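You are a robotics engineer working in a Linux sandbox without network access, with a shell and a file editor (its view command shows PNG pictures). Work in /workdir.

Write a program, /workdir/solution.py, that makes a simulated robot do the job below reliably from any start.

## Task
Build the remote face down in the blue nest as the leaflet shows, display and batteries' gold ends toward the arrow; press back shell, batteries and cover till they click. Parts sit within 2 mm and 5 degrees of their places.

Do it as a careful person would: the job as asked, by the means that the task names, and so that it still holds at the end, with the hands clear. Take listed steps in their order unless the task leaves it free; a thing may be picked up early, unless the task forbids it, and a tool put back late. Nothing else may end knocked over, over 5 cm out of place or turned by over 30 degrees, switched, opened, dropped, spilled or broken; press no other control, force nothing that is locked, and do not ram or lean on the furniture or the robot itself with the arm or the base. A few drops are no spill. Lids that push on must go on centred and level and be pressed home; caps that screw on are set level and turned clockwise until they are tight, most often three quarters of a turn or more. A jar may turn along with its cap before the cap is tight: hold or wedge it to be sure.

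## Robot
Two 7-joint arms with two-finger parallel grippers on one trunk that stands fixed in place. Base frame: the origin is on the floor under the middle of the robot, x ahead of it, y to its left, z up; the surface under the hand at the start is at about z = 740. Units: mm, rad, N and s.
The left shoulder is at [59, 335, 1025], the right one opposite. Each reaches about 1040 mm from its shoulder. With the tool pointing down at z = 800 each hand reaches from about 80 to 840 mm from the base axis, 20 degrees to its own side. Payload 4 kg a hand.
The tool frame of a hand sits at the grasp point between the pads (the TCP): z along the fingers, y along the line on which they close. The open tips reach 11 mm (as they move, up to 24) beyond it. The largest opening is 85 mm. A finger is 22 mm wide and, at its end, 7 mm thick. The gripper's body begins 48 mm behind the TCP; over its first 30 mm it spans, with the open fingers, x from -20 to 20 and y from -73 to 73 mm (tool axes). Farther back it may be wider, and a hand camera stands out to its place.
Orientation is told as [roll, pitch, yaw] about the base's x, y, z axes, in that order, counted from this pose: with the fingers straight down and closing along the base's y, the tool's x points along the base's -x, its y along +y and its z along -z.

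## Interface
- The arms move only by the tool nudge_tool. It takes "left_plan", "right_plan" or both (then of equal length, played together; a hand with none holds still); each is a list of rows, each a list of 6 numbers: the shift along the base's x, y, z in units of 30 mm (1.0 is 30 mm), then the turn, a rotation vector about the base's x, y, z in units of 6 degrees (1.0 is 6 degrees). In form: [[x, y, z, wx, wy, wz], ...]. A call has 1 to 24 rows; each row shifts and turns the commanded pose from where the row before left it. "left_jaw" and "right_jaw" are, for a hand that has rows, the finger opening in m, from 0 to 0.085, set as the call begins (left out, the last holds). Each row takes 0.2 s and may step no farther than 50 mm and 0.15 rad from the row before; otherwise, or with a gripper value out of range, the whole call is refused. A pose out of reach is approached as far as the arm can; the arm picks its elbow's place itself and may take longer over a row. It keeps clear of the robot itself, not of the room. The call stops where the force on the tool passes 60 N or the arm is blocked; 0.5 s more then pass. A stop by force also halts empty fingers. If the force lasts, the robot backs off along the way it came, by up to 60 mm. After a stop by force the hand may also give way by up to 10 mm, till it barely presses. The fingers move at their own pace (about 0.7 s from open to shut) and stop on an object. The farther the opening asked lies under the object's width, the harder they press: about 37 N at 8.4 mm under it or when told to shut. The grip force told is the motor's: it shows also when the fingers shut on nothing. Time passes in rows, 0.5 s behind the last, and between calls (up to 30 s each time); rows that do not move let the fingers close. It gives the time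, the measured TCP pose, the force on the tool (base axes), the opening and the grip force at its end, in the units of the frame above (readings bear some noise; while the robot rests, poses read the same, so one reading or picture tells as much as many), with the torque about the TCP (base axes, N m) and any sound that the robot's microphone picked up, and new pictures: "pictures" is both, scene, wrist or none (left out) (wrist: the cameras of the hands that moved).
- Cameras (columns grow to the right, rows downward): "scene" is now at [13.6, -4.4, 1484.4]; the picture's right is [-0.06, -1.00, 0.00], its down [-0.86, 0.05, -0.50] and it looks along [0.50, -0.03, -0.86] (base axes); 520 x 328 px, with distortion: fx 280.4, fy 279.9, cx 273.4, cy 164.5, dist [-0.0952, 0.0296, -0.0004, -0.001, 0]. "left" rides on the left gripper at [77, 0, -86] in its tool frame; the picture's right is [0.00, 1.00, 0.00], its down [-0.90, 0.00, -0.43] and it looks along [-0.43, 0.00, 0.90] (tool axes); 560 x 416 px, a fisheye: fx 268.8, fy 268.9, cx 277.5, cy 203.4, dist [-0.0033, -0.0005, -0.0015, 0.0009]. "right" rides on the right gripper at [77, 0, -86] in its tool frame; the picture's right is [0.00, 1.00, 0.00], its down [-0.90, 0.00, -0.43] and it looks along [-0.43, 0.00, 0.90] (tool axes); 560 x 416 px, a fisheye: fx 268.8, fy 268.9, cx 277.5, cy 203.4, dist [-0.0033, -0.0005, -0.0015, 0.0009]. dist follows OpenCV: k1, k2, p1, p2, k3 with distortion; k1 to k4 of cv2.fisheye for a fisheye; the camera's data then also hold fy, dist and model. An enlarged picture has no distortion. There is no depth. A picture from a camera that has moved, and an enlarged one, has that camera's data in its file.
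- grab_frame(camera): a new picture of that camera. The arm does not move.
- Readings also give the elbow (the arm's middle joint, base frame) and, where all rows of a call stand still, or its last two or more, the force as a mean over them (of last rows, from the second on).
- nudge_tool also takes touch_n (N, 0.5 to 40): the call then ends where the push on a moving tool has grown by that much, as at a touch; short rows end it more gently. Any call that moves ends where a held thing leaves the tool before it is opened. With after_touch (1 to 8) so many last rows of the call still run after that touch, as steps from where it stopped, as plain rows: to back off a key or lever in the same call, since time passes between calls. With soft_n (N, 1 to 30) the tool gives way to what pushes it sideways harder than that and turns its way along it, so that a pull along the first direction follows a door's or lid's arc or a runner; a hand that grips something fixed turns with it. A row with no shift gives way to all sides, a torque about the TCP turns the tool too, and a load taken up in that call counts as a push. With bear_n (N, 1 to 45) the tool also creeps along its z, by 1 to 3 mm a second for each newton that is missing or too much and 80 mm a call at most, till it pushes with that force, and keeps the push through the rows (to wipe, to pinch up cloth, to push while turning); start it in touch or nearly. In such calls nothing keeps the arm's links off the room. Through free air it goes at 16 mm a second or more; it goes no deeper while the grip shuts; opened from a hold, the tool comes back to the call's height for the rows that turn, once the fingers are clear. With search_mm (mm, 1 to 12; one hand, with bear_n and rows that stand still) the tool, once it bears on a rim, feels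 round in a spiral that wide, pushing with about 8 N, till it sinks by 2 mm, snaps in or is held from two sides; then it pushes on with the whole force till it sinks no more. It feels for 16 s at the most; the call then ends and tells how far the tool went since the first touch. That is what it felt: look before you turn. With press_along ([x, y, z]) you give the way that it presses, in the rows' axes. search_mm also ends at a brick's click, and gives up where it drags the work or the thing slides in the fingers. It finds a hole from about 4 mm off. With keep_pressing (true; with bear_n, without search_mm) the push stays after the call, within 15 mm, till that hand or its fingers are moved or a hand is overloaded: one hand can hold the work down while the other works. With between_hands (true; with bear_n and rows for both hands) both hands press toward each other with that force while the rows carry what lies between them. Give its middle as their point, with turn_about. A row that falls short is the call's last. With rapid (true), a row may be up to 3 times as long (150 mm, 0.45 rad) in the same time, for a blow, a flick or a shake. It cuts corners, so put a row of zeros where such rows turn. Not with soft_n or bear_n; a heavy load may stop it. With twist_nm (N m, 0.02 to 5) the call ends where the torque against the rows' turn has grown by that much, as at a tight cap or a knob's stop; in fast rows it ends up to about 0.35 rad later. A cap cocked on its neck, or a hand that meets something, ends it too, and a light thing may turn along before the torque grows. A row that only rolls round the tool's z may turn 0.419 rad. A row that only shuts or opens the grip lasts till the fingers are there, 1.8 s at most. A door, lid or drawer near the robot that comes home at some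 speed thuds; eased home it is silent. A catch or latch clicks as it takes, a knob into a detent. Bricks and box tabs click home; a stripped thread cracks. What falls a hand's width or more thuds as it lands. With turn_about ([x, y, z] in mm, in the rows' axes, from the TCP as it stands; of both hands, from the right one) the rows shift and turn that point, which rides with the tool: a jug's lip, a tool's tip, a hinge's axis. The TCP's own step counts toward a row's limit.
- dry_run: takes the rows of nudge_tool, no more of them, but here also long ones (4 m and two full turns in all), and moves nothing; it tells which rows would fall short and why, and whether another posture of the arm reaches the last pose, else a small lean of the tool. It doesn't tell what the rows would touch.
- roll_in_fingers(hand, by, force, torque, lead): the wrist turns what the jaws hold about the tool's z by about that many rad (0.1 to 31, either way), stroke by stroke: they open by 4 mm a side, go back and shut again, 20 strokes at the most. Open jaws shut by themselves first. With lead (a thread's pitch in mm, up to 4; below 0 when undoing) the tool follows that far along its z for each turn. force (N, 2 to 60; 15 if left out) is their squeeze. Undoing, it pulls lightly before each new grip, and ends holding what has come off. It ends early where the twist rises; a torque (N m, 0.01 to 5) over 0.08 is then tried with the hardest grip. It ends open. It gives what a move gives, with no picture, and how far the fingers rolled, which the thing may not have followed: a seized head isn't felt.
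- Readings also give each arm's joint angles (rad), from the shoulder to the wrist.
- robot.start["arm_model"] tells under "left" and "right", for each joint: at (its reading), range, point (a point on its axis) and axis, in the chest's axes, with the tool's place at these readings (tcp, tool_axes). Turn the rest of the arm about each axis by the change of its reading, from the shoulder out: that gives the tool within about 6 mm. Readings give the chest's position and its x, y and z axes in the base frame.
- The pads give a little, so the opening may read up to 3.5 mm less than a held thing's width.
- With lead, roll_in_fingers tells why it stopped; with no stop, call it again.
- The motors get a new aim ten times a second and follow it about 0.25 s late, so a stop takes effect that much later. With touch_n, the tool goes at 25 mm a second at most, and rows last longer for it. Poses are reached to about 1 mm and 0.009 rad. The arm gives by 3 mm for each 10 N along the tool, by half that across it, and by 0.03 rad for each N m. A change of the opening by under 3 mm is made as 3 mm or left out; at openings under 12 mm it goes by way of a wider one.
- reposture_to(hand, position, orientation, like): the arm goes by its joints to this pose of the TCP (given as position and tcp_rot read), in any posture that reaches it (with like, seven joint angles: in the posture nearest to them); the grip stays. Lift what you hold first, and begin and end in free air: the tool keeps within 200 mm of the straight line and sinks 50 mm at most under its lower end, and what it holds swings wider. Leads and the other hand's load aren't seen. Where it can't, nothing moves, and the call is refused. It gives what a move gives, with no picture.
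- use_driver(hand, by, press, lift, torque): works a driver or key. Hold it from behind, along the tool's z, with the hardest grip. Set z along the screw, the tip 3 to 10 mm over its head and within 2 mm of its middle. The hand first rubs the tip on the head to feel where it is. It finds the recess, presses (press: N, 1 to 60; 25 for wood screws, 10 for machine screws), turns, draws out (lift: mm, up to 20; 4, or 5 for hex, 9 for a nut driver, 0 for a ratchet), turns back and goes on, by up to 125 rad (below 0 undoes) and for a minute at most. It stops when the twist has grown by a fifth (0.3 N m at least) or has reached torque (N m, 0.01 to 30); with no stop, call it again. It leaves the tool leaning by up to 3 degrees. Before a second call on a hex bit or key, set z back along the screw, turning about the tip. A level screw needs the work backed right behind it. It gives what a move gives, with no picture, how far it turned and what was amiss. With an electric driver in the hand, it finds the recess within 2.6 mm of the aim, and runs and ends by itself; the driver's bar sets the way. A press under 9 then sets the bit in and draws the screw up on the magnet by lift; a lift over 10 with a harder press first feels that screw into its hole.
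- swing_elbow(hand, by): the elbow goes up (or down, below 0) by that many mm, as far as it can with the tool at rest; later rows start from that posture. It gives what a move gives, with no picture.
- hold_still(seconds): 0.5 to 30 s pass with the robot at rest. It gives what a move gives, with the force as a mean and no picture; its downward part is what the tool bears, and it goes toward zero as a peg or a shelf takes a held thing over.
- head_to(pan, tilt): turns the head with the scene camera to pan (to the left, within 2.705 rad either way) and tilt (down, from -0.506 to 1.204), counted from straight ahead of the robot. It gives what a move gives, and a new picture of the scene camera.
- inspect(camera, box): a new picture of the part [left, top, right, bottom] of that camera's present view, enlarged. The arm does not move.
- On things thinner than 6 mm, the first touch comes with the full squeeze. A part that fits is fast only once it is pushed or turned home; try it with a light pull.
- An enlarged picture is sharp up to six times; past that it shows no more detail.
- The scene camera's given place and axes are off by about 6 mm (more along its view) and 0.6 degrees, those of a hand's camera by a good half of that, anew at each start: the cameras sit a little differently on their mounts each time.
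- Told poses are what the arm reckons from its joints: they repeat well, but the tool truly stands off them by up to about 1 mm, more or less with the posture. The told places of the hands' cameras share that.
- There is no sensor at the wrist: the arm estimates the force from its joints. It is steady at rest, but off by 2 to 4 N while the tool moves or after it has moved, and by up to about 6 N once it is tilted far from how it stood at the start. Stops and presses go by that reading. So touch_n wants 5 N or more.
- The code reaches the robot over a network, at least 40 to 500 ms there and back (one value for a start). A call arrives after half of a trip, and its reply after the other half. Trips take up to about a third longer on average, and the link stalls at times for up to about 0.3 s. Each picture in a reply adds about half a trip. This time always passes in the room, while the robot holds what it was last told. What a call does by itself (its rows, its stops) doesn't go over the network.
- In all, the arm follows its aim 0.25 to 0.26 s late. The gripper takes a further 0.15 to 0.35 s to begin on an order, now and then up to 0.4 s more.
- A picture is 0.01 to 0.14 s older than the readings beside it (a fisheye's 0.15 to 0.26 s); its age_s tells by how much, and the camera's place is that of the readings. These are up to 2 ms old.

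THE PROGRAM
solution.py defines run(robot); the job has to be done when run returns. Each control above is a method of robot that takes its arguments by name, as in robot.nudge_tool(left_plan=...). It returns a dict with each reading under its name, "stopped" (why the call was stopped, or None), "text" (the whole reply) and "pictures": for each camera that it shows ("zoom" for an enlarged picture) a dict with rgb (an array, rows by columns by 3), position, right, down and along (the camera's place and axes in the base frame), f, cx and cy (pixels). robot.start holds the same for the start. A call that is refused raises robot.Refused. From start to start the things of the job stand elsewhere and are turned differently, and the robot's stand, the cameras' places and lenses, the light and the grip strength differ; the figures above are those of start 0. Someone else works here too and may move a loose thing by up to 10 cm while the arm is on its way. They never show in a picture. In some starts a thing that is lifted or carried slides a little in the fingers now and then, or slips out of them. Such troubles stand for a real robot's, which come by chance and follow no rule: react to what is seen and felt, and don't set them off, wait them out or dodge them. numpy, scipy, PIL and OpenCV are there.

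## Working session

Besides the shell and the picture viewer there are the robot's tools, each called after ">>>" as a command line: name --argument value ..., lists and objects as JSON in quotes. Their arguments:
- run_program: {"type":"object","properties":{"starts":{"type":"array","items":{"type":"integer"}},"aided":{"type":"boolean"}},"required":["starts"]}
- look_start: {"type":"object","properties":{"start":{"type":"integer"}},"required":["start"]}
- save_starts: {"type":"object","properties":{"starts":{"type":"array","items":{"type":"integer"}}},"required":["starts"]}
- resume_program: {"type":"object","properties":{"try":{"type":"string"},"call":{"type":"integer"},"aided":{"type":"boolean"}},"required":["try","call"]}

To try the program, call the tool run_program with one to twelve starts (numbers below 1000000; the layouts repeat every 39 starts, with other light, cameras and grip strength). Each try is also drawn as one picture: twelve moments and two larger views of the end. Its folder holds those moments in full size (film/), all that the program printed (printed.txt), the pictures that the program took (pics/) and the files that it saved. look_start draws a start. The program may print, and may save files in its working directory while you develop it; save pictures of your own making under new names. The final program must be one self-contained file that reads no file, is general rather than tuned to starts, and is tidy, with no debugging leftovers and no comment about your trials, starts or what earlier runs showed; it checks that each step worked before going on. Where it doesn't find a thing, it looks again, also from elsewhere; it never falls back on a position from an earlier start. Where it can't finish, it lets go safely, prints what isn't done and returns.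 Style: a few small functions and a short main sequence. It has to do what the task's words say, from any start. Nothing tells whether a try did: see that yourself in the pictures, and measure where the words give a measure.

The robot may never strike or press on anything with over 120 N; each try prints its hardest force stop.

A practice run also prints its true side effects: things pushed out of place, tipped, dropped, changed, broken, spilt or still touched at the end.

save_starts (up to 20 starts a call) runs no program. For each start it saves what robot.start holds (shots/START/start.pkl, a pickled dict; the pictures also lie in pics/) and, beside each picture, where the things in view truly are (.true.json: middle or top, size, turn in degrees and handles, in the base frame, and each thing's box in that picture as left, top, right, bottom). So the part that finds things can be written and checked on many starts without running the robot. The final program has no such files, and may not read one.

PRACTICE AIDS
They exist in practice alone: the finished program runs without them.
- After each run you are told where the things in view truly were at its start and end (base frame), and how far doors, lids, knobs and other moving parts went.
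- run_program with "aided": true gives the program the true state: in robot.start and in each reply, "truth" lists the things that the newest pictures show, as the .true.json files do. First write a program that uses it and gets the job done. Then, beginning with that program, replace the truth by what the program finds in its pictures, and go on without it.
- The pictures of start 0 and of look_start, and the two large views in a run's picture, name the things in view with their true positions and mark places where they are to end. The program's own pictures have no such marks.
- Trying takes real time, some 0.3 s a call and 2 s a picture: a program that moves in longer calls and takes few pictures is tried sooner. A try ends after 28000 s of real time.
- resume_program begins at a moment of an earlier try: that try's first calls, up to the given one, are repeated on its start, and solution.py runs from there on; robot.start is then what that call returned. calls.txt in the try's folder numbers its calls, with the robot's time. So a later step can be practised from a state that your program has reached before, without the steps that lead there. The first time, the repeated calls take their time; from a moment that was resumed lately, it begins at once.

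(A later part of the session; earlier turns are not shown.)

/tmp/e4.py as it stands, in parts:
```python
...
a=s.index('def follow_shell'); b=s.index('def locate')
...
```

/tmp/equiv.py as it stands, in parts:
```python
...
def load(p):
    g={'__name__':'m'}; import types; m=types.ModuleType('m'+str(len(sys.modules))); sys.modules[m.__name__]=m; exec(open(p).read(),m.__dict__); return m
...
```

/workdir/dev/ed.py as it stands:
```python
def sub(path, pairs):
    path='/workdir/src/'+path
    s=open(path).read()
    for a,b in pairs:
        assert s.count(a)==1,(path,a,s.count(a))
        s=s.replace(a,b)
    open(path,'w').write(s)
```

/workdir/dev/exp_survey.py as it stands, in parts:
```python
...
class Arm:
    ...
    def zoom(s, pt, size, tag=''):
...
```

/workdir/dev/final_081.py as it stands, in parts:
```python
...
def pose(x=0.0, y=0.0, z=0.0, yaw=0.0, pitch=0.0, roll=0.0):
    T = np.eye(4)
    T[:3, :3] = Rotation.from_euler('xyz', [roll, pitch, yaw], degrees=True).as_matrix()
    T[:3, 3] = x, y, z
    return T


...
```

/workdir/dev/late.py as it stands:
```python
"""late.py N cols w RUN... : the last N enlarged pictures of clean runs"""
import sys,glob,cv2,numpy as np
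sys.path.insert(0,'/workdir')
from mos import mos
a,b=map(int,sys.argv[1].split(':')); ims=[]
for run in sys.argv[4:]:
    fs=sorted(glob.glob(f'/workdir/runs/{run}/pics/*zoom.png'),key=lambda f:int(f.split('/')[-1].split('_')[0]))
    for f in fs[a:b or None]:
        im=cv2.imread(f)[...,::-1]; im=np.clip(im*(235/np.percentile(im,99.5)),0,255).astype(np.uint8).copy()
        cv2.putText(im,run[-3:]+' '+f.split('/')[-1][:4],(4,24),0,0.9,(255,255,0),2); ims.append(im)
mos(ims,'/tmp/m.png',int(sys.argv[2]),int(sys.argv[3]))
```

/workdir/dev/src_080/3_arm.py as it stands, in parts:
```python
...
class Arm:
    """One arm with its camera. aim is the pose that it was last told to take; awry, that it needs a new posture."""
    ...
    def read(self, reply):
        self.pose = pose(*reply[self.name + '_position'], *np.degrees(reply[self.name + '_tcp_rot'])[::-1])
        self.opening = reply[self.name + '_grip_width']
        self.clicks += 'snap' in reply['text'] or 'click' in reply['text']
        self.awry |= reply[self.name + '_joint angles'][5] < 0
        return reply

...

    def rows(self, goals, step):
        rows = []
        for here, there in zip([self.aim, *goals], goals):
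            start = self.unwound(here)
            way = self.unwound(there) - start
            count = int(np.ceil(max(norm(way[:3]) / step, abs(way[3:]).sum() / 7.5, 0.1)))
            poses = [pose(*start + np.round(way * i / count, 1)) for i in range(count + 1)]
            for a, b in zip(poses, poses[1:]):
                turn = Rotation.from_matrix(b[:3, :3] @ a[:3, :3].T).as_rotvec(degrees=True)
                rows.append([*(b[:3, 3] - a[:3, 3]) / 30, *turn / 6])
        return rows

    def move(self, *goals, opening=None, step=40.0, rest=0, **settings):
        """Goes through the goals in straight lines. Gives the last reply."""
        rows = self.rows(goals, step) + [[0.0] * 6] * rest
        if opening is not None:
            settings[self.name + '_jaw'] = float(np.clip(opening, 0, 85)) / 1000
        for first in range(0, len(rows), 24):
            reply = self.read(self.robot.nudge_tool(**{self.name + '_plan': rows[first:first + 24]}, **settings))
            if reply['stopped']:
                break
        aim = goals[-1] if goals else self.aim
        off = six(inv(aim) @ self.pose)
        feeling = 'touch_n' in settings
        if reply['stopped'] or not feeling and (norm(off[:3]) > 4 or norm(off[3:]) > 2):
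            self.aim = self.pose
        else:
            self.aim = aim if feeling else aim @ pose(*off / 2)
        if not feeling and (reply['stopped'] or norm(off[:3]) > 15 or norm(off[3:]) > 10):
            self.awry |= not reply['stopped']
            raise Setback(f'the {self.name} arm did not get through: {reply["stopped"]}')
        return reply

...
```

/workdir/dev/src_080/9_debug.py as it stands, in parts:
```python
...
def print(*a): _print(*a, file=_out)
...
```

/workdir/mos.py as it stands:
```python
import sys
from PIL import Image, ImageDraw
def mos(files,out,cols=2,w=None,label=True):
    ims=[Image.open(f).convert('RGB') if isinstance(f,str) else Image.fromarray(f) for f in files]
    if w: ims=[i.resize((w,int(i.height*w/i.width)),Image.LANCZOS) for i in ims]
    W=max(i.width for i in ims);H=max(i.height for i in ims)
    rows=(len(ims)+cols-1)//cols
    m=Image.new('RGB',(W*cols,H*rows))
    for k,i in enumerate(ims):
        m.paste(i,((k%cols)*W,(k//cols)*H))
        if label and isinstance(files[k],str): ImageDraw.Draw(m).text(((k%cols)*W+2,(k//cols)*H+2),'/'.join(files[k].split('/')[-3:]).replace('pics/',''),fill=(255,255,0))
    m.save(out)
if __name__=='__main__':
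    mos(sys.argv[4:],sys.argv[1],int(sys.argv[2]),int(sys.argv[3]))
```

View /tmp/m.png

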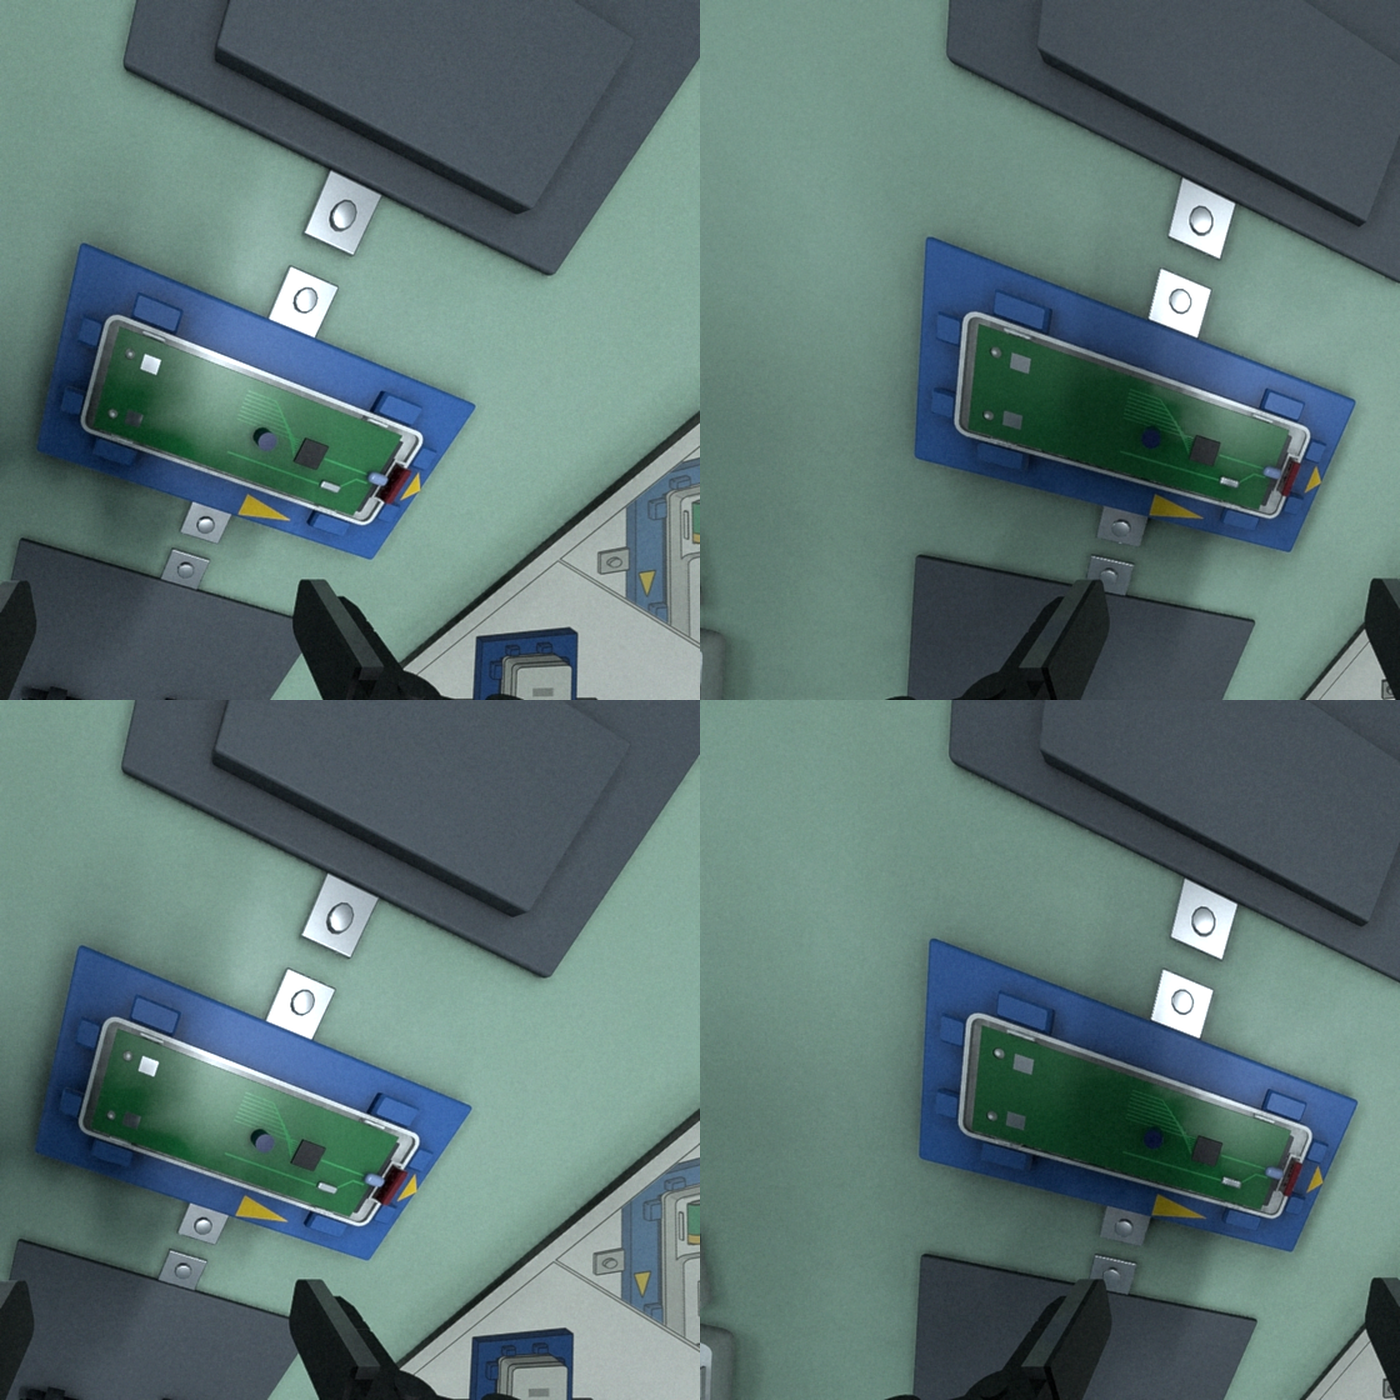

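```bash
cd /workdir; python - <<'E'
import json,glob,numpy as np
fs=sorted(glob.glob('runs/082_start276/pics/*zoom.json'))
calls=[l.split() for l in open('runs/082_start276/calls.txt')]
ins=[c for c in calls if c[3]=='inspect']
print(len(fs),len(ins))
for f,c in zip(fs,ins):
    d=json.load(open(f)); p=np.array(d['position']); a=np.array(d['along'])
    print(f.split('/')[-1][:3],c[0],c[1],p.round(),(p+a*(750-p[2])/a[2]).round()[:2]) if int(c[0])>280 or int(c[0])<62 else None
E
```

```text
108 108
004 4 6.0 [  25.   -0. 1498.] [656.  -1.]
007 7 10.8 [ 420.  439. 1089.] [558. 525.]
010 9 13.4 [ 601.  439. 1090.] [745. 510.]
013 11 16.4 [ 601.  220. 1090.] [762. 228.]
015 13 19.0 [ 421.  220. 1090.] [584. 212.]
019 16 23.8 [ 421. -221. 1090.] [ 582. -217.]
021 18 26.4 [ 601. -221. 1090.] [ 761. -230.]
024 20 29.1 [ 556.  -28. 1090.] [711.  17.]
026 22 31.6 [ 4.21e+02 -1.00e+00  1.09e+03] [564.  74.]
030 25 42.8 [ 573.   98. 1012.] [695. 118.]
033 27 44.9 [596.  72. 928.] [678.  85.]
035 29 49.9 [635.  70. 927.] [622. 153.]
038 31 54.5 [671.  84. 927.] [588.  71.]
041 33 59.1 [627. 146. 927.] [632.  62.]
047 37 72.9 [530.  67. 996.] [704. 118.]
049 39 75.1 [576.  58. 918.] [680.  85.]
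052 41 80.3 [614. 138. 928.] [635.  63.]
054 43 85.0 [672.  83. 927.] [588.  72.]
057 45 89.8 [618.  56. 924.] [619. 154.]
060 47 105.9 [ 633. -192.  931.] [ 588. -118.]
062 49 108.0 [ 560. -235.  931.] [ 516. -161.]
069 54 123.8 [715. 366. 927.] [630. 367.]
071 56 126.0 [715. 282. 927.] [630. 283.]
074 58 130.7 [627. 235. 928.] [614. 318.]
076 60 132.8 [544. 223. 928.] [532. 307.]
322 283 510.3 [571. 129. 927.] [603.  52.]
324 285 512.4 [618. 139. 934.] [682.  82.]
332 292 533.4 [628. 166. 926.] [562. 114.]
334 294 535.6 [680. 100. 927.] [614.  48.]
336 296 540.3 [ 557. -226.  916.] [ 479. -236.]
338 298 542.5 [ 568. -310.  916.] [ 489. -320.]
343 302 554.2 [661.  67. 927.] [671. 151.]
345 304 556.4 [578.  77. 927.] [587. 162.]
347 306 559.0 [661.  68. 927.] [671. 151.]
349 308 561.2 [578.  77. 926.] [588. 161.]
353 312 575.6 [ 514. -348.  889.] [ 523. -285.]
361 319 593.1 [502. 110. 902.] [575. 110.]
363 321 594.6 [506. 109. 889.] [566. 110.]
369 327 604.9 [570. 128. 927.] [602.  52.]
371 329 606.9 [618. 138. 934.] [682.  82.]
379 336 626.1 [628. 166. 927.] [562. 116.]
381 338 628.3 [680. 100. 927.] [613.  49.]
```

View /workdir/runs/082_start276/film/11_633s.png

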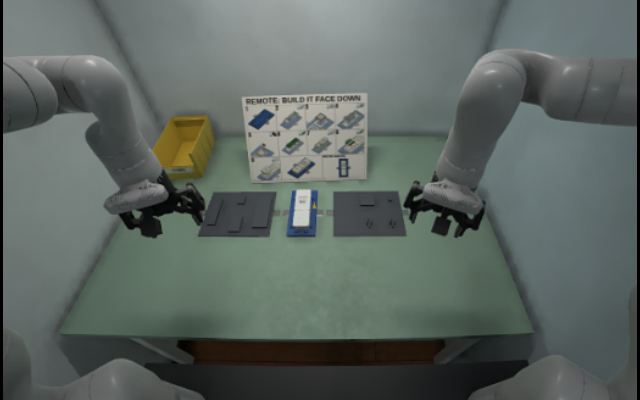

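```bash
cd /workdir; cmp solution.py dev/final_081.py && cmp solution.py runs/082_start280/solution.py && echo same; awk '{d=$2-p; p=$2; if($4=="hold_still") printf "%s:%.1f ", $1, d}' runs/082_start280/calls.txt; echo
cat > solution.py <<'E'
def run(robot):
    print(robot.start['text'])
    print(robot.hold_still(seconds=1)['text'])
E
```

```text
same
127:1.5 129:20.6 131:20.6 133:20.6 135:20.6 137:20.6 139:20.6 141:20.6 143:20.6 145:20.6 147:20.5 149:20.6 151:20.6 153:20.6 155:20.6 157:20.6 159:20.6 161:20.6 163:20.6 165:20.5 182:1.5 184:20.6 186:20.6 188:20.5 190:20.6 192:20.5 194:20.6 196:20.6 198:20.6 200:20.6 202:20.6 204:20.6 206:20.6 208:4.1 
```

>>> resume_program --try "082_start276" --call 339

```text
start 276: the program ran to its end; ended at 635 s after 1 calls; force stops 0; side effects: none; picture: runs/083_start276/film.png
truly, at the start (base frame, mm): front shell middle [582.0, 267.0, 756.0], turned -143.0 degrees; rubber keypad middle [475.0, 235.0, 743.0], turned -7.0 degrees; display middle [679.0, 325.0, 754.0], turned -86.0 degrees; circuit board middle [551.0, 433.0, 750.0], turned 131.0 degrees; infrared window middle [609.0, -139.0, 749.0], turned -92.0 degrees; back shell middle [496.0, 35.0, 751.0], turned -107.0 degrees; small battery middle [577.0, -106.0, 757.0], turned -90.0 degrees; small battery middle [577.0, -181.0, 757.0], turned -90.0 degrees; battery cover middle [525.0, -273.0, 743.0], turned 173.0 degrees; leaflet middle [865.0, 102.0, 873.0], turned -88.0 degrees
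truly, at the end (base frame, mm): front shell middle [625.0, 110.0, 756.0], turned -90.0 degrees; rubber keypad middle [612.0, 110.0, 754.0], turned -90.0 degrees; display middle [671.0, 110.0, 755.0], turned -90.0 degrees; circuit board middle [624.0, 110.0, 763.0], turned -90.0 degrees; infrared window middle [698.0, 111.0, 759.0], turned -90.0 degrees; back shell middle [625.0, 110.0, 765.0], turned -90.0 degrees; small battery middle [579.0, 98.0, 766.0], turned -90.0 degrees; small battery middle [579.0, 122.0, 766.0], turned -90.0 degrees; battery cover middle [580.0, 110.0, 770.0], turned 90.0 degrees
time: 633.0
left_position: [370.5, 334.8, 1019.3]
left_tcp_rot: [0.003, 0.003, 0.351]
left_wrist_force: [0.3, 1.0, 0.1]
left_wrist_torque: [-0.31, 0.09, -0.14]
left_grip_width: 85.2
left_finger_force: 0.0
left_joint angles: [-0.592, 0.077, -0.613, 1.887, 0.051, 1.197, 2.752]
left_elbow: [80.1, 351.1, 1445.1]
right_position: [377.7, -206.2, 1013.1]
right_tcp_rot: [0.0, -0.016, -0.427]
right_wrist_force: [0.2, 0.2, -2.0]
right_wrist_torque: [-0.15, -0.11, 0.07]
right_grip_width: 85.2
right_finger_force: 0.1
right_joint angles: [-0.67, 0.546, -1.564, 1.826, 0.576, 1.349, 1.681]
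right_elbow: [219.9, -471.0, 1388.1]
right joints allow a turn about the tool's z of: [5.236, -2.094]
the right upper arm leant on something, up to 25 N
chest position: [0.2, 0.4, 1024.9]
chest axes: [[1.0, 0.0, -0.0002], [0.0, 1.0, -0.0005], [0.0002, 0.0005, 1.0]]
head pan, tilt: [-0.002, 0.869]
stops so far: 1
stopped in row 20 (right hand): the arm was blocked (upper arm on something outside); the commanded pose is now the measured one
time: 634.5
left_position: [370.4, 334.8, 1019.4]
left_tcp_rot: [0.003, 0.003, 0.351]
left_wrist_force: [0.4, 0.9, 0.2]
left_mean force: [0.35, 0.91, 0.12]
left_wrist_torque: [-0.3, 0.1, -0.12]
left_grip_width: 85.2
left_finger_force: 0.0
left_joint angles: [-0.592, 0.075, -0.613, 1.887, 0.049, 1.197, 2.752]
left_elbow: [80.1, 351.1, 1445.1]
right_position: [377.7, -206.6, 1013.2]
right_tcp_rot: [-0.002, -0.016, -0.427]
right_wrist_force: [0.1, 0.3, -2.0]
right_mean force: [0.19, 0.32, -1.96]
right_wrist_torque: [-0.17, -0.12, 0.08]
right_grip_width: 85.2
right_finger_force: 0.0
right_joint angles: [-0.668, 0.546, -1.562, 1.824, 0.576, 1.351, 1.681]
right_elbow: [219.9, -471.0, 1388.1]
the right upper arm leant on something, up to 11 N
chest position: [0.1, 0.4, 1024.9]
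chest axes: [[1.0, 0.0, -0.0001], [0.0, 1.0, -0.0004], [0.0001, 0.0004, 1.0]]
head pan, tilt: [-0.002, 0.869]
stops so far: 1
```

```bash
cd /workdir; cp dev/final_081.py solution.py; cmp solution.py runs/082_start280/solution.py && echo restored; md5sum solution.py
```

```text
restored
09c0e4d244e3183ab6fc826eca50ec9b  solution.py
```

```bash
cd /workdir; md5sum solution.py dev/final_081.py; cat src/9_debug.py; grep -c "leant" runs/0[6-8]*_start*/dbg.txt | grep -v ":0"
```

```text
09c0e4d244e3183ab6fc826eca50ec9b  solution.py
09c0e4d244e3183ab6fc826eca50ec9b  dev/final_081.py


# ================= DEBUG (not part of the final program)
import pickle, traceback, time as _time, sys as _sys
np.set_printoptions(suppress=True, linewidth=220, precision=2)
import io
_out, _print = io.StringIO(), print
def print(*a): _print(*a, file=_out)
LOG, TAG, B, MOVES = [], ['start'], [None], []
def _rel(T):
    b = B[0]
    return six(inv(b.nest) @ T).round(1) if b and b.nest is not None and T is not None else None
_read = Arm.read
def _read2(self, reply):
    self.reply = reply
    return _read(self, reply)
Arm.read = _read2
_look = Arm.look
def _look2(self, target, size):
    v = _look(self, target, size)
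    v.index = len(LOG)
    LOG.append(dict(rgb=v.rgb, f=v.focal, cx=v.centre[0], cy=v.centre[1], position=v.told[:3, 3], right=v.told[:3, 0], down=v.told[:3, 1], along=v.told[:3, 2],
                    tag=' '.join(TAG[-2:]), hand=self.name, H=v.hand, jaw=v.opening, truth=self.reply.get('truth'), fits=[], cal=self.camera_error))
    return v
Arm.look = _look2
_move = Arm.move
def _move2(self, *g, **k):
    try:
        return _move(self, *g, **k)
    finally:
        r = self.reply; h = self.name
        MOVES.append((h, self.pose, r[h + '_elbow'], r[h + '_joint angles'], B[0].nest if B[0] else None))
        heard = [l for l in r['text'].split('\n') if 'heard' in l]
        if r['stopped'] or heard or 'touch_n' in k or 'bear_n' in k or (not g and 'opening' in k) or (g and norm(g[-1][:3, 3] - self.pose[:3, 3]) > 2):
            print(f"      mv {h[0]} t{r['time']:.0f}", _rel(self.pose), 'miss', (self.pose[:3, 3] - g[-1][:3, 3]).round(1) if g else '', 'F', r[h + '_wrist_force'], 'w', r[h + '_grip_width'], r[h + '_finger_force'], (r['stopped'] or '')[:90 if 'search_mm' not in k else 400], heard or '', r['text'][:300].replace(chr(10), '|') if 'bear_n' in k else '')
Arm.move = _move2

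_rep = Arm.unfold
def _rep2(self):
    _rep(self); print('      unfold', self.name, six(self.pose).round(), self.reply[self.name + '_joint angles'], self.reply['stopped'])
Arm.unfold = _rep2
_fit = fit
NAMES = {id(v): k for k, v in list(globals().items()) if isinstance(v, Shape)}
NAMES.update({id(v): NAMES[id(k)] for k, v in IN_PLACE.items()})
def fit(views, shape, guess, *a, **k):
    T, q = _fit(views, shape, guess, *a, **k)
    who = _sys._getframe(1).f_code.co_name
    if who == 'measure_grip': NAMES[id(shape)] = NAMES[id(B[0].held[0].shape)]
    if who not in ('sighting', '<genexpr>', '<listcomp>', 'candidates', 'calibrate', 'best_fit'): _note(who, views, shape, guess, T, q)
    return T, q
def _note(who, views, shape, guess, T, q):
    for v in views:
        if hasattr(v, 'index'): LOG[v.index]['fits'].append((who, NAMES.get(id(shape)), T, q, guess))
    print(f"      fit {who} {NAMES.get(id(shape))} {[getattr(v, 'index', -1) for v in views]} q{q:.2f}", _rel(T), 'd', six(inv(guess) @ T).round(1))
_best_fit = best_fit
def best_fit(views, shape, guess, *a):
    T, q = _best_fit(views, shape, guess, *a)
    _note(_sys._getframe(1).f_code.co_name, views, shape, guess, T, q)
    return T, q
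def _wrap(name):
    f = globals()[name]
    def g(*a, **k):
        part = next((x for x in a if isinstance(x, Part)), None)
        if isinstance(a[0], Bench): B[0] = a[0]
        gr = next((x for x in a if isinstance(x, Grasp)), None)
        if name in ('push_out', 'brace'): print('      caught', six(a[-1]).round(1), 'host', _rel(a[1].pose))
        print('  ' * (len(TAG) - 1) + name, part.name if part else '', (gr.arm.name, six(gr.hand).round(1), gr.width, round(gr.cost, 1)) if gr else '')
        TAG.append(name + (' ' + part.name.split()[0] if part else ''))
        try:
            return f(*a, **k)
        finally:
            TAG.pop()
            b = B[0]
            if name == 'locate' and part.pose is not None:
                off = b.offset(part, part.pose)
                print('      =>', part.name, NAMES[id(part.shape)], _rel(part.pose), ('off %s' % off.round(1)) if norm(off[:2]) < 30 else '')
            if name == 'take_stock' and b.nest is not None:
                print('nest', six(b.nest), 'leaflet', _rel(b.leaflet), [six(arm.camera_error) for arm in b.arms])
                for p in b.parts: print('   ', p.name, NAMES[id(p.shape)], _rel(p.pose))
    globals()[name] = g
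for _n in ('take_stock', 'measure_nest', 'survey', 'locate', 'pick', 'insert', 'set_aside', 'press', 'stand_up', 'slide', 'untangle', 'work_loose', 'brace', 'push_out'):
    if _n in globals(): _wrap(_n)
_run = run
def run(robot):
    try:
        _run(robot)
    except Exception:
        traceback.print_exc(file=_out)
    finally:
        for z in LOG: z['rgb'] = cv2.imencode('.jpg', np.ascontiguousarray(z['rgb']), [1, 97])[1]
        pickle.dump(LOG, open('log.pkl', 'wb'))
        pickle.dump(MOVES, open('moves.pkl', 'wb'))
        b = B[0]
        if b: pickle.dump(dict(nest=b.nest, leaflet=b.leaflet, cal=[a.camera_error for a in b.arms], parts=[(NAMES[id(p.shape)], p.pose) for p in b.parts]), open('state.pkl', 'wb'))
        print('cpu', round(_time.process_time()), 'MB', __import__('resource').getrusage(0).ru_maxrss // 1024, 'pictures', len(LOG), 'done', [p.name for p in b.parts if p.done] if b else None)
        open('dbg.txt', 'w').write(_out.getvalue())
        _print(_out.getvalue().splitlines()[-2][:60])
```

```bash
cd /workdir; cat > dev/t_elbow.py <<'E'
import pickle,glob,numpy as np
np.set_printoptions(suppress=True,linewidth=200,precision=2)
rows=[]
for d in sorted(glob.glob('runs/06[4-9]_*')+glob.glob('runs/07*_*')+glob.glob('runs/080_*')):
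    try: M=pickle.load(open(d+'/moves.pkl','rb'))
    except Exception: continue
    nest=next((m[4] for m in M[::-1] if m[4] is not None),None)
    if nest is None or len(M)<150: continue
    out=[((1 if h=='left' else -1)*(e[1]-nest[1,3]),i,h,T,e,q) for i,(h,T,e,q,_) in enumerate(M)]
    top=max(out,key=lambda o:o[0])
    rows.append((top[0],d[5:],round(nest[1,3]),top[1],len(M),top[2],top[3][:3,3].round(),np.round(top[4]),sum(o[0]>560 for o in out),np.round(top[5],2)))
rows.sort(key=lambda r:-r[0])
print(len(rows))
for r in rows[:26]: print(round(r[0]),*r[1:])
print('quantiles',np.percentile([r[0] for r in rows],[10,50,75,90]))
E
python dev/t_elbow.py
```

```text
56
564 065_start220 10 96 239 left [441.  19. 799.] [ 400.  574. 1073.] 5 [-0.6   1.47 -1.02  2.   -0.62  0.22  2.4 ]
513 065_start222 162 6 232 right [ 520. -166. 1004.] [ 275. -351. 1386.] 0 [-0.06  0.55 -0.68  1.38  0.34  1.33  2.63]
506 068_start229 160 0 234 right [ 370. -202. 1021.] [ 114. -346. 1442.] 0 [-0.17  0.14 -0.63  1.82  0.09  1.21  2.3 ]
506 080_start260 160 0 268 right [ 370. -201. 1020.] [ 116. -346. 1442.] 0 [-0.17  0.15 -0.64  1.82  0.09  1.21  2.3 ]
505 068_start230 160 0 212 right [ 370. -200. 1020.] [ 112. -345. 1442.] 0 [-0.15  0.14 -0.62  1.83  0.09  1.2   2.31]
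500 080_start261 160 0 225 right [ 370. -200. 1020.] [ 112. -340. 1442.] 0 [-0.07  0.13 -0.53  1.83  0.08  1.2   2.31]
498 074_start232 160 0 245 right [ 370. -200. 1020.] [ 110. -338. 1443.] 0 [-0.03  0.13 -0.48  1.83  0.07  1.2   2.32]
496 065_start221 160 0 241 right [ 370. -197. 1020.] [ 112. -336. 1442.] 0 [-0.    0.13 -0.46  1.82  0.06  1.2   2.33]
483 079_start256 110 6 278 right [ 560. -240. 1004.] [ 281. -373. 1380.] 0 [-0.16  0.57 -0.59  1.31  0.31  1.35  2.68]
481 080_start263 110 6 250 right [ 566. -237. 1004.] [ 288. -371. 1376.] 0 [-0.15  0.59 -0.59  1.28  0.32  1.36  2.67]
480 074_start237 110 6 218 right [ 523. -225. 1004.] [ 256. -370. 1395.] 0 [-0.17  0.5  -0.62  1.43  0.3   1.3   2.67]
479 064_start170 111 172 424 left [561. 156. 769.] [ 383.  590. 1095.] 0 [-0.66  1.41 -0.78  1.51 -0.46  0.84  2.28]
476 079_start258 110 247 285 right [ 370. -225. 1020.] [ 111. -366. 1441.] 0 [-0.48  0.16 -0.92  1.84  0.13  1.21  2.31]
476 068_start227 110 6 369 right [ 555. -221. 1003.] [ 284. -366. 1379.] 0 [-0.13  0.58 -0.6   1.31  0.32  1.35  2.67]
475 064_start172 110 6 383 right [ 496. -218. 1004.] [ 235. -365. 1406.] 0 [-0.16  0.45 -0.62  1.52  0.27  1.27  2.68]
475 078_start252 110 6 274 right [ 556. -220. 1003.] [ 286. -365. 1378.] 0 [-0.13  0.58 -0.6   1.3   0.32  1.36  2.67]
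474 065_start224 110 6 218 right [ 570. -222. 1004.] [ 296. -364. 1372.] 0 [-0.12  0.61 -0.6   1.25  0.33  1.38  2.67]
474 080_start266 110 6 369 right [ 555. -218. 1004.] [ 285. -364. 1379.] 0 [-0.12  0.58 -0.6   1.31  0.32  1.35  2.67]
473 065_start219 110 6 430 right [ 549. -221. 1004.] [ 279. -363. 1383.] 0 [-0.12  0.56 -0.58  1.33  0.3   1.35  2.67]
473 078_start250 110 6 376 right [ 497. -205. 1004.] [ 242. -363. 1403.] 0 [-0.14  0.46 -0.65  1.5   0.29  1.28  2.67]
470 075_start242 60 247 290 right [ 559. -231.  790.] [ 381. -410. 1285.] 0 [-0.22  0.91 -0.72  1.58  0.69  0.93  2.41]
468 064_start188 110 6 353 right [ 570. -209. 1004.] [ 298. -358. 1370.] 0 [-0.09  0.62 -0.6   1.24  0.33  1.38  2.67]
468 078_start248 110 6 379 right [ 617. -228. 1004.] [ 332. -358. 1345.] 0 [-0.08  0.72 -0.56  1.05  0.36  1.46  2.68]
462 068_start228 110 6 265 right [ 619. -218. 1003.] [ 337. -352. 1341.] 0 [-0.06  0.73 -0.57  1.03  0.37  1.48  2.69]
460 075_start239 -89 1 244 left [ 541.  252. 1004.] [ 260.  371. 1393.] 0 [-0.17  0.51 -0.54  1.39  0.27  1.31  2.7 ]
450 075_start241 60 218 348 right [ 598. -302. 1004.] [ 301. -390. 1364.] 0 [-0.22  0.64 -0.52  1.18  0.3   1.4   2.7 ]
quantiles [414.29 445.4  475.54 498.82]
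```

```bash
cd /workdir; rm -rf dev/src_081; cp -r src dev/src_081; cat > /tmp/e4.py <<'E'
exec(open('dev/ed.py').read())
sub('3_arm.py',[('''    def rows(self, goals, step):
''','''    def ease_off(self, reply):
        """Raises the elbow, which brings it inward, if the upper arm has come against something."""
        if f'{self.name} upper arm leant' in reply['text']:
            with suppress(self.robot.Refused):
                self.robot.swing_elbow(hand=self.name, by=50)

    def rows(self, goals, step):
'''),('''**settings))
            if reply['stopped']:
''','''**settings))
            self.ease_off(reply)
            if reply['stopped']:
''')])
E
python /tmp/e4.py; ./build.sh; diff solution.py dev/final_081.py; cp solution.py dev/final_084.py
cat >> solution.py <<'E'


def run(robot):
    robot.start['pictures'] = {'left': None, 'right': None}
    arm = Arm(robot, 'right')
    arm.ease_off(robot.start)
    show = lambda r: print([l for l in r['text'].split('\n') if 'right_elbow' in l or 'right_pos' in l or 'leant' in l or 'stop' in l or 'right_joint' in l])
    show(robot.hold_still(seconds=1))
    show(robot.hold_still(seconds=2))
    arm.read(robot.hold_still(seconds=0.5)); arm.aim = arm.pose
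    show(arm.move(pose(370, -225, 1020, -20), rest=2))
E
```

```text
1683 solution.py
654,659d653
<     def ease_off(self, reply):
<         """Raises the elbow, which brings it inward, if the upper arm has come against something."""
<         if f'{self.name} upper arm leant' in reply['text']:
<             with suppress(self.robot.Refused):
<                 self.robot.swing_elbow(hand=self.name, by=50)
< 
679d672
<             self.ease_off(reply)
```

>>> resume_program --try "082_start276" --call 339

```text
start 276: the program ran to its end; ended at 641 s after 5 calls; force stops 0; side effects: none; picture: runs/084_start276/film.png
truly, at the start (base frame, mm): front shell middle [582.0, 267.0, 756.0], turned -143.0 degrees; rubber keypad middle [475.0, 235.0, 743.0], turned -7.0 degrees; display middle [679.0, 325.0, 754.0], turned -86.0 degrees; circuit board middle [551.0, 433.0, 750.0], turned 131.0 degrees; infrared window middle [609.0, -139.0, 749.0], turned -92.0 degrees; back shell middle [496.0, 35.0, 751.0], turned -107.0 degrees; small battery middle [577.0, -106.0, 757.0], turned -90.0 degrees; small battery middle [577.0, -181.0, 757.0], turned -90.0 degrees; battery cover middle [525.0, -273.0, 743.0], turned 173.0 degrees; leaflet middle [865.0, 102.0, 873.0], turned -88.0 degrees
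truly, at the end (base frame, mm): front shell middle [625.0, 110.0, 756.0], turned -90.0 degrees; back shell middle [625.0, 110.0, 765.0], turned -90.0 degrees; battery cover middle [580.0, 110.0, 770.0], turned 90.0 degrees
['right_position: [378.0, -207.1, 1012.2]', 'right_joint angles: [-0.511, 0.255, -1.082, 1.827, 0.253, 1.197, 2.058]', 'right_elbow: [144.0, -387.0, 1432.9]', 'stops so far: 1']
['right_position: [378.0, -207.1, 1012.2]', 'right_joint angles: [-0.511, 0.255, -1.082, 1.827, 0.253, 1.197, 2.058]', 'right_elbow: [144.0, -387.0, 1432.9]', 'stops so far: 1']
['right_position: [370.2, -225.1, 1019.8]', 'right_joint angles: [-0.632, 0.22, -1.126, 1.836, 0.206, 1.22, 2.238]', 'right_elbow: [124.2, -387.9, 1437.0]', 'stops so far: 1']
```

```bash
cd /workdir; cp dev/final_084.py solution.py; md5sum solution.py; tail -3 solution.py
```

```text
0b4d0a572d526c99b685e6e29f6b9a1a  solution.py
    withdraw(bench)
    missing = [part.name for part in bench.parts if not part.done]
    print('Not in place: ' + ', '.join(missing) if missing else 'The remote is built.')
```

```bash
cd /workdir; cmp solution.py dev/final_084.py && echo clean; awk 'length>120' solution.py | wc -l
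```

```text
clean
0
```

>>> run_program --starts '[281,282,283,284,285]'

```text
start 281: the program ran to its end; ended at 880 s after 432 calls; force stops 0; side effects: none; picture: runs/085_start281/film.png
truly, at the start (base frame, mm): front shell middle [625.0, 195.0, 756.0], turned -90.0 degrees; rubber keypad middle [412.0, 161.0, 743.0], turned -94.0 degrees; display middle [675.0, 276.0, 757.0], turned -90.0 degrees; circuit board middle [642.0, 306.0, 755.0], turned 90.0 degrees; infrared window middle [624.0, -214.0, 749.0], turned -104.0 degrees; back shell middle [568.0, -58.0, 753.0], turned 79.0 degrees; small battery middle [577.0, -156.0, 757.0], turned -90.0 degrees; small battery middle [577.0, -231.0, 757.0], turned -90.0 degrees; battery cover middle [787.0, -265.0, 743.0], turned 73.0 degrees
truly, at the end (base frame, mm): front shell middle [625.0, 61.0, 756.0], turned -90.0 degrees; rubber keypad middle [613.0, 61.0, 754.0], turned -90.0 degrees; display middle [671.0, 61.0, 755.0], turned -90.0 degrees; circuit board middle [624.0, 60.0, 763.0], turned -90.0 degrees; infrared window middle [698.0, 61.0, 759.0], turned -90.0 degrees; back shell middle [625.0, 61.0, 765.0], turned -90.0 degrees; small battery middle [579.0, 49.0, 766.0], turned -90.0 degrees; small battery middle [579.0, 73.0, 766.0], turned -90.0 degrees; battery cover middle [580.0, 61.0, 770.0], turned 90.0 degrees
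The remote is built.

start 282: the program ran to its end; ended at 678 s after 356 calls; force stops 0; side effects: none; picture: runs/085_start282/film.png
truly, at the start (base frame, mm): front shell middle [655.0, 141.0, 756.0], turned -105.0 degrees; rubber keypad middle [582.0, 422.0, 743.0], turned 83.0 degrees; display middle [650.0, 220.0, 752.0], turned -88.0 degrees; circuit board middle [730.0, 272.0, 750.0], turned -88.0 degrees; infrared window middle [628.0, -250.0, 749.0], turned -121.0 degrees; back shell middle [463.0, -120.0, 751.0], turned 64.0 degrees; small battery middle [577.0, -206.0, 757.0], turned -90.0 degrees; small battery middle [577.0, -281.0, 757.0], turned -90.0 degrees; battery cover middle [717.0, -103.0, 746.0], turned 40.0 degrees
truly, at the end (base frame, mm): front shell middle [625.0, 10.0, 756.0], turned -90.0 degrees; rubber keypad middle [612.0, 10.0, 754.0], turned -90.0 degrees; display middle [670.0, 8.0, 755.0], turned -91.0 degrees; circuit board middle [624.0, 11.0, 764.0], turned -89.0 degrees; infrared window middle [698.0, 11.0, 759.0], turned -89.0 degrees; back shell middle [625.0, 10.0, 765.0], turned -90.0 degrees; small battery middle [579.0, -2.0, 766.0], turned -90.0 degrees; small battery middle [579.0, 23.0, 766.0], turned -90.0 degrees; battery cover middle [580.0, 10.0, 770.0], turned 90.0 degrees
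Setback: the keypad has moved
Setback: the grip on the second battery missed
The remote is built.

start 283: the program ran to its end; ended at 676 s after 358 calls; force stops 0; side effects: none; picture: runs/085_start283/film.png
truly, at the start (base frame, mm): front shell middle [741.0, 147.0, 756.0], turned 167.0 degrees; rubber keypad middle [523.0, 0.0, 743.0], turned -172.0 degrees; display middle [725.0, 275.0, 754.0], turned -90.0 degrees; circuit board middle [640.0, 329.0, 758.0], turned 21.0 degrees; infrared window middle [691.0, -213.0, 749.0], turned -99.0 degrees; back shell middle [710.0, -23.0, 754.0], turned 84.0 degrees; small battery middle [627.0, -156.0, 757.0], turned -90.0 degrees; small battery middle [627.0, -231.0, 757.0], turned -90.0 degrees; battery cover middle [697.0, -134.0, 753.0], turned -179.0 degrees
truly, at the end (base frame, mm): front shell middle [675.0, 61.0, 756.0], turned -90.0 degrees; rubber keypad middle [662.0, 61.0, 754.0], turned -90.0 degrees; display middle [721.0, 60.0, 755.0], turned -90.0 degrees; circuit board middle [674.0, 61.0, 763.0], turned -90.0 degrees; infrared window middle [748.0, 60.0, 759.0], turned -91.0 degrees; back shell middle [675.0, 61.0, 765.0], turned -90.0 degrees; small battery middle [629.0, 49.0, 766.0], turned -90.0 degrees; small battery middle [629.0, 73.0, 766.0], turned -90.0 degrees; battery cover middle [630.0, 61.0, 770.0], turned 90.0 degrees
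Setback: the keypad has moved
Setback: the grip on the second battery missed
The remote is built.

start 284: the program ran to its end; ended at 1149 s after 513 calls; force stops 1, the hardest at 60 N; side effects: none; picture: runs/085_start284/film.png
truly, at the start (base frame, mm): front shell middle [422.0, 64.0, 744.0], turned -56.0 degrees; rubber keypad middle [534.0, 259.0, 750.0], turned -180.0 degrees; display middle [675.0, 275.0, 754.0], turned -90.0 degrees; circuit board middle [668.0, 295.0, 759.0], turned 39.0 degrees; infrared window middle [640.0, -240.0, 749.0], turned -87.0 degrees; back shell middle [538.0, -74.0, 753.0], turned 67.0 degrees; small battery middle [577.0, -156.0, 757.0], turned -90.0 degrees; small battery middle [577.0, -231.0, 757.0], turned -90.0 degrees; battery cover middle [642.0, 57.0, 755.0], turned -29.0 degrees
truly, at the end (base frame, mm): front shell middle [625.0, 60.0, 756.0], turned -90.0 degrees; rubber keypad middle [613.0, 60.0, 754.0], turned -90.0 degrees; display middle [671.0, 60.0, 755.0], turned -90.0 degrees; circuit board middle [625.0, 60.0, 763.0], turned -90.0 degrees; infrared window middle [698.0, 60.0, 759.0], turned -90.0 degrees; back shell middle [625.0, 60.0, 765.0], turned -90.0 degrees; small battery middle [579.0, 48.0, 766.0], turned -91.0 degrees; small battery middle [579.0, 72.0, 766.0], turned -89.0 degrees; battery cover middle [580.0, 60.0, 770.0], turned -90.0 degrees
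Setback: the left arm did not get through: stopped in row 4 (left hand): the held thing left the tool; the commanded pose is now the measured one
Setback: the keypad cannot be set in as it is held
The remote is built.

start 285: the program ran to its end; ended at 793 s after 413 calls; force stops 0; side effects: none; picture: runs/085_start285/film.png
truly, at the start (base frame, mm): front shell middle [672.0, -118.0, 755.0], turned 25.0 degrees; rubber keypad middle [609.0, 113.0, 751.0], turned -98.0 degrees; display middle [675.0, 275.0, 754.0], turned -90.0 degrees; circuit board middle [573.0, 381.0, 755.0], turned 105.0 degrees; infrared window middle [631.0, -245.0, 749.0], turned -117.0 degrees; back shell middle [491.0, -75.0, 751.0], turned 92.0 degrees; small battery middle [577.0, -156.0, 757.0], turned -90.0 degrees; small battery middle [577.0, -231.0, 757.0], turned -90.0 degrees; battery cover middle [379.0, -199.0, 743.0], turned -86.0 degrees; leaflet middle [875.0, 84.0, 873.0], turned -83.0 degrees
truly, at the end (base frame, mm): front shell middle [625.0, 60.0, 756.0], turned -90.0 degrees; rubber keypad middle [612.0, 60.0, 754.0], turned -90.0 degrees; display middle [671.0, 60.0, 755.0], turned -90.0 degrees; circuit board middle [624.0, 60.0, 763.0], turned -90.0 degrees; infrared window middle [698.0, 60.0, 759.0], turned -90.0 degrees; back shell middle [625.0, 60.0, 765.0], turned -90.0 degrees; small battery middle [579.0, 48.0, 766.0], turned -91.0 degrees; small battery middle [579.0, 73.0, 766.0], turned -91.0 degrees; battery cover middle [580.0, 60.0, 770.0], turned -90.0 degrees
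Setback: the left arm did not get through: stopped in row 18 (left hand): the held thing left the tool; the commanded pose is now the measured one
The remote is built.
```

```bash
cd /workdir; md5sum solution.py dev/final_084.py runs/085_start285/solution.py; python dev/late.py 25:61 9 200 085_start282
```

```text
0b4d0a572d526c99b685e6e29f6b9a1a  solution.py
0b4d0a572d526c99b685e6e29f6b9a1a  dev/final_084.py
0b4d0a572d526c99b685e6e29f6b9a1a  runs/085_start285/solution.py
```

View /tmp/m.png

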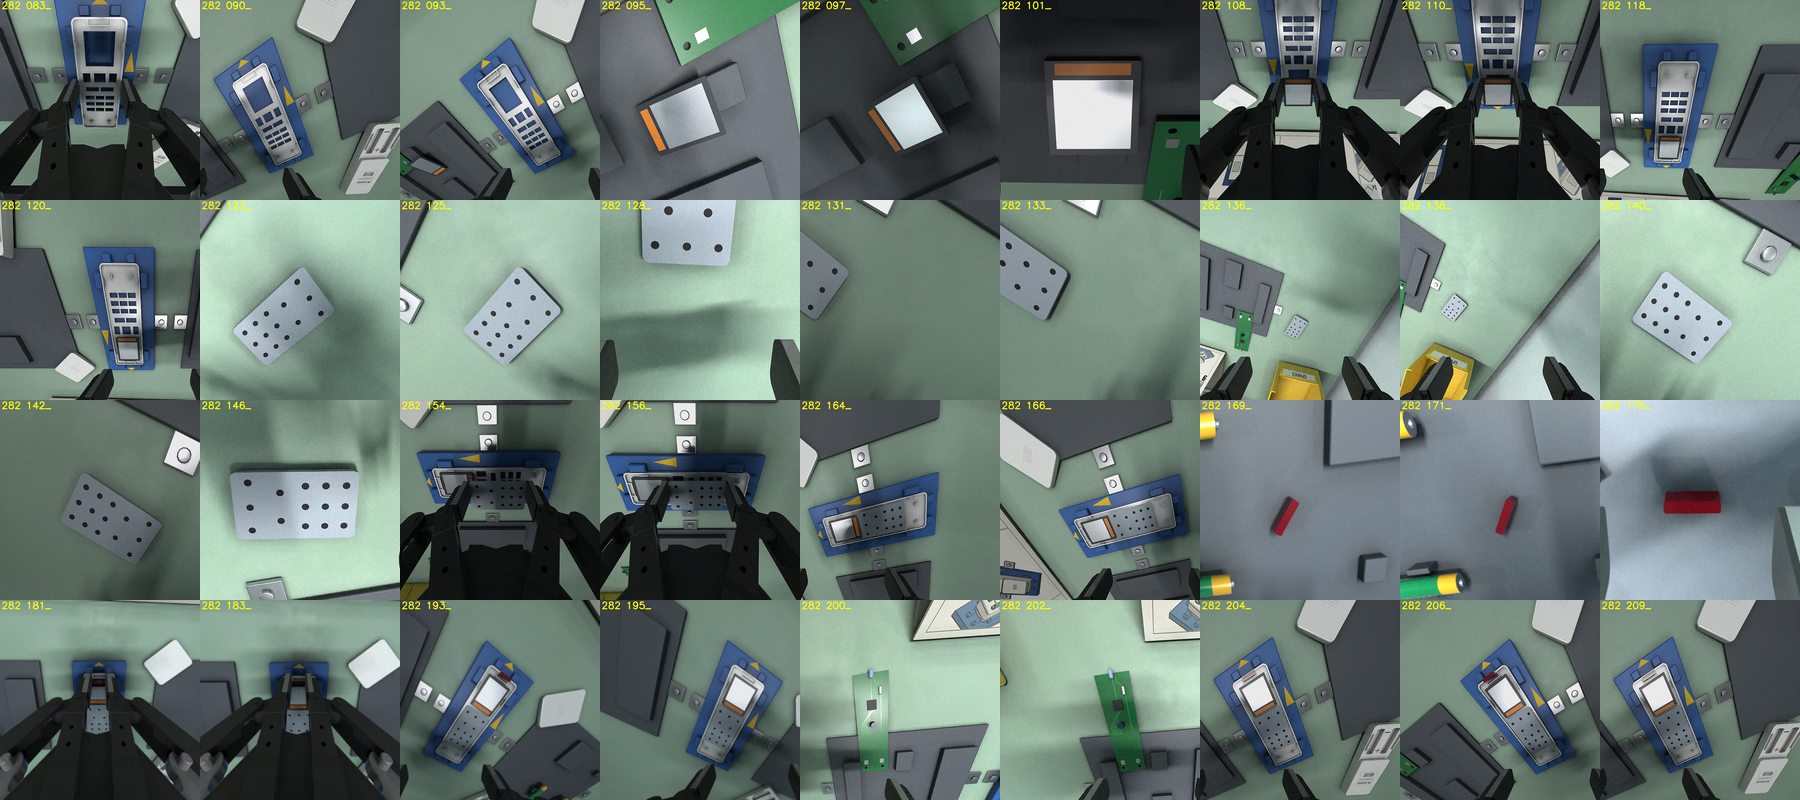

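>>> run_program --starts '[286]'

```text
start 286: the program ran to its end; ended at 751 s after 346 calls; force stops 0; side effects: none; picture: runs/086_start286/film.png
truly, at the start (base frame, mm): front shell middle [711.0, 171.0, 756.0], turned 116.0 degrees; rubber keypad middle [579.0, 188.0, 747.0], turned -5.0 degrees; display middle [722.0, 272.0, 754.0], turned -99.0 degrees; circuit board middle [547.0, 315.0, 749.0], turned -84.0 degrees; infrared window middle [626.0, -193.0, 749.0], turned -105.0 degrees; back shell middle [531.0, -3.0, 751.0], turned -130.0 degrees; small battery middle [627.0, -156.0, 757.0], turned -90.0 degrees; small battery middle [627.0, -231.0, 757.0], turned -90.0 degrees; battery cover middle [678.0, -368.0, 743.0], turned -127.0 degrees
truly, at the end (base frame, mm): front shell middle [675.0, 61.0, 756.0], turned -90.0 degrees; rubber keypad middle [662.0, 60.0, 754.0], turned -90.0 degrees; display middle [720.0, 61.0, 755.0], turned -91.0 degrees; circuit board middle [674.0, 61.0, 764.0], turned -90.0 degrees; infrared window middle [748.0, 61.0, 759.0], turned -89.0 degrees; back shell middle [675.0, 61.0, 765.0], turned -90.0 degrees; small battery middle [629.0, 73.0, 766.0], turned -90.0 degrees; small battery middle [629.0, 49.0, 766.0], turned -90.0 degrees; battery cover middle [630.0, 60.0, 770.0], turned -90.0 degrees
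Setback: the left arm did not get through: stopped in row 4 (left hand): the held thing left the tool; the commanded pose is now the measured one
The remote is built.
```

```bash
cd /workdir; cmp solution.py runs/086_start286/solution.py && echo "final file = tested file"; grep -c "left the tool" runs/082_start27[7-9]/printed.txt runs/082_start280/printed.txt runs/085_*/printed.txt runs/086_*/printed.txt; awk '{d=$2-p; p=$2; if($4=="hold_still") printf "%s:%.1f ", $1, d}' runs/085_start284/calls.txt; echo; grep -n -i -E "open\(|pickle|truth|debug|dbg|trial|layout" solution.py
```

```text
final file = tested file
runs/082_start277/printed.txt:0
runs/082_start278/printed.txt:0
runs/082_start279/printed.txt:0
runs/082_start280/printed.txt:1
runs/085_start281/printed.txt:0
runs/085_start282/printed.txt:0
runs/085_start283/printed.txt:0
runs/085_start284/printed.txt:1
runs/085_start285/printed.txt:1
runs/086_start286/printed.txt:1
148:1.6 150:20.6 152:20.7 154:20.7 156:20.7 158:20.7 160:19.9 
```

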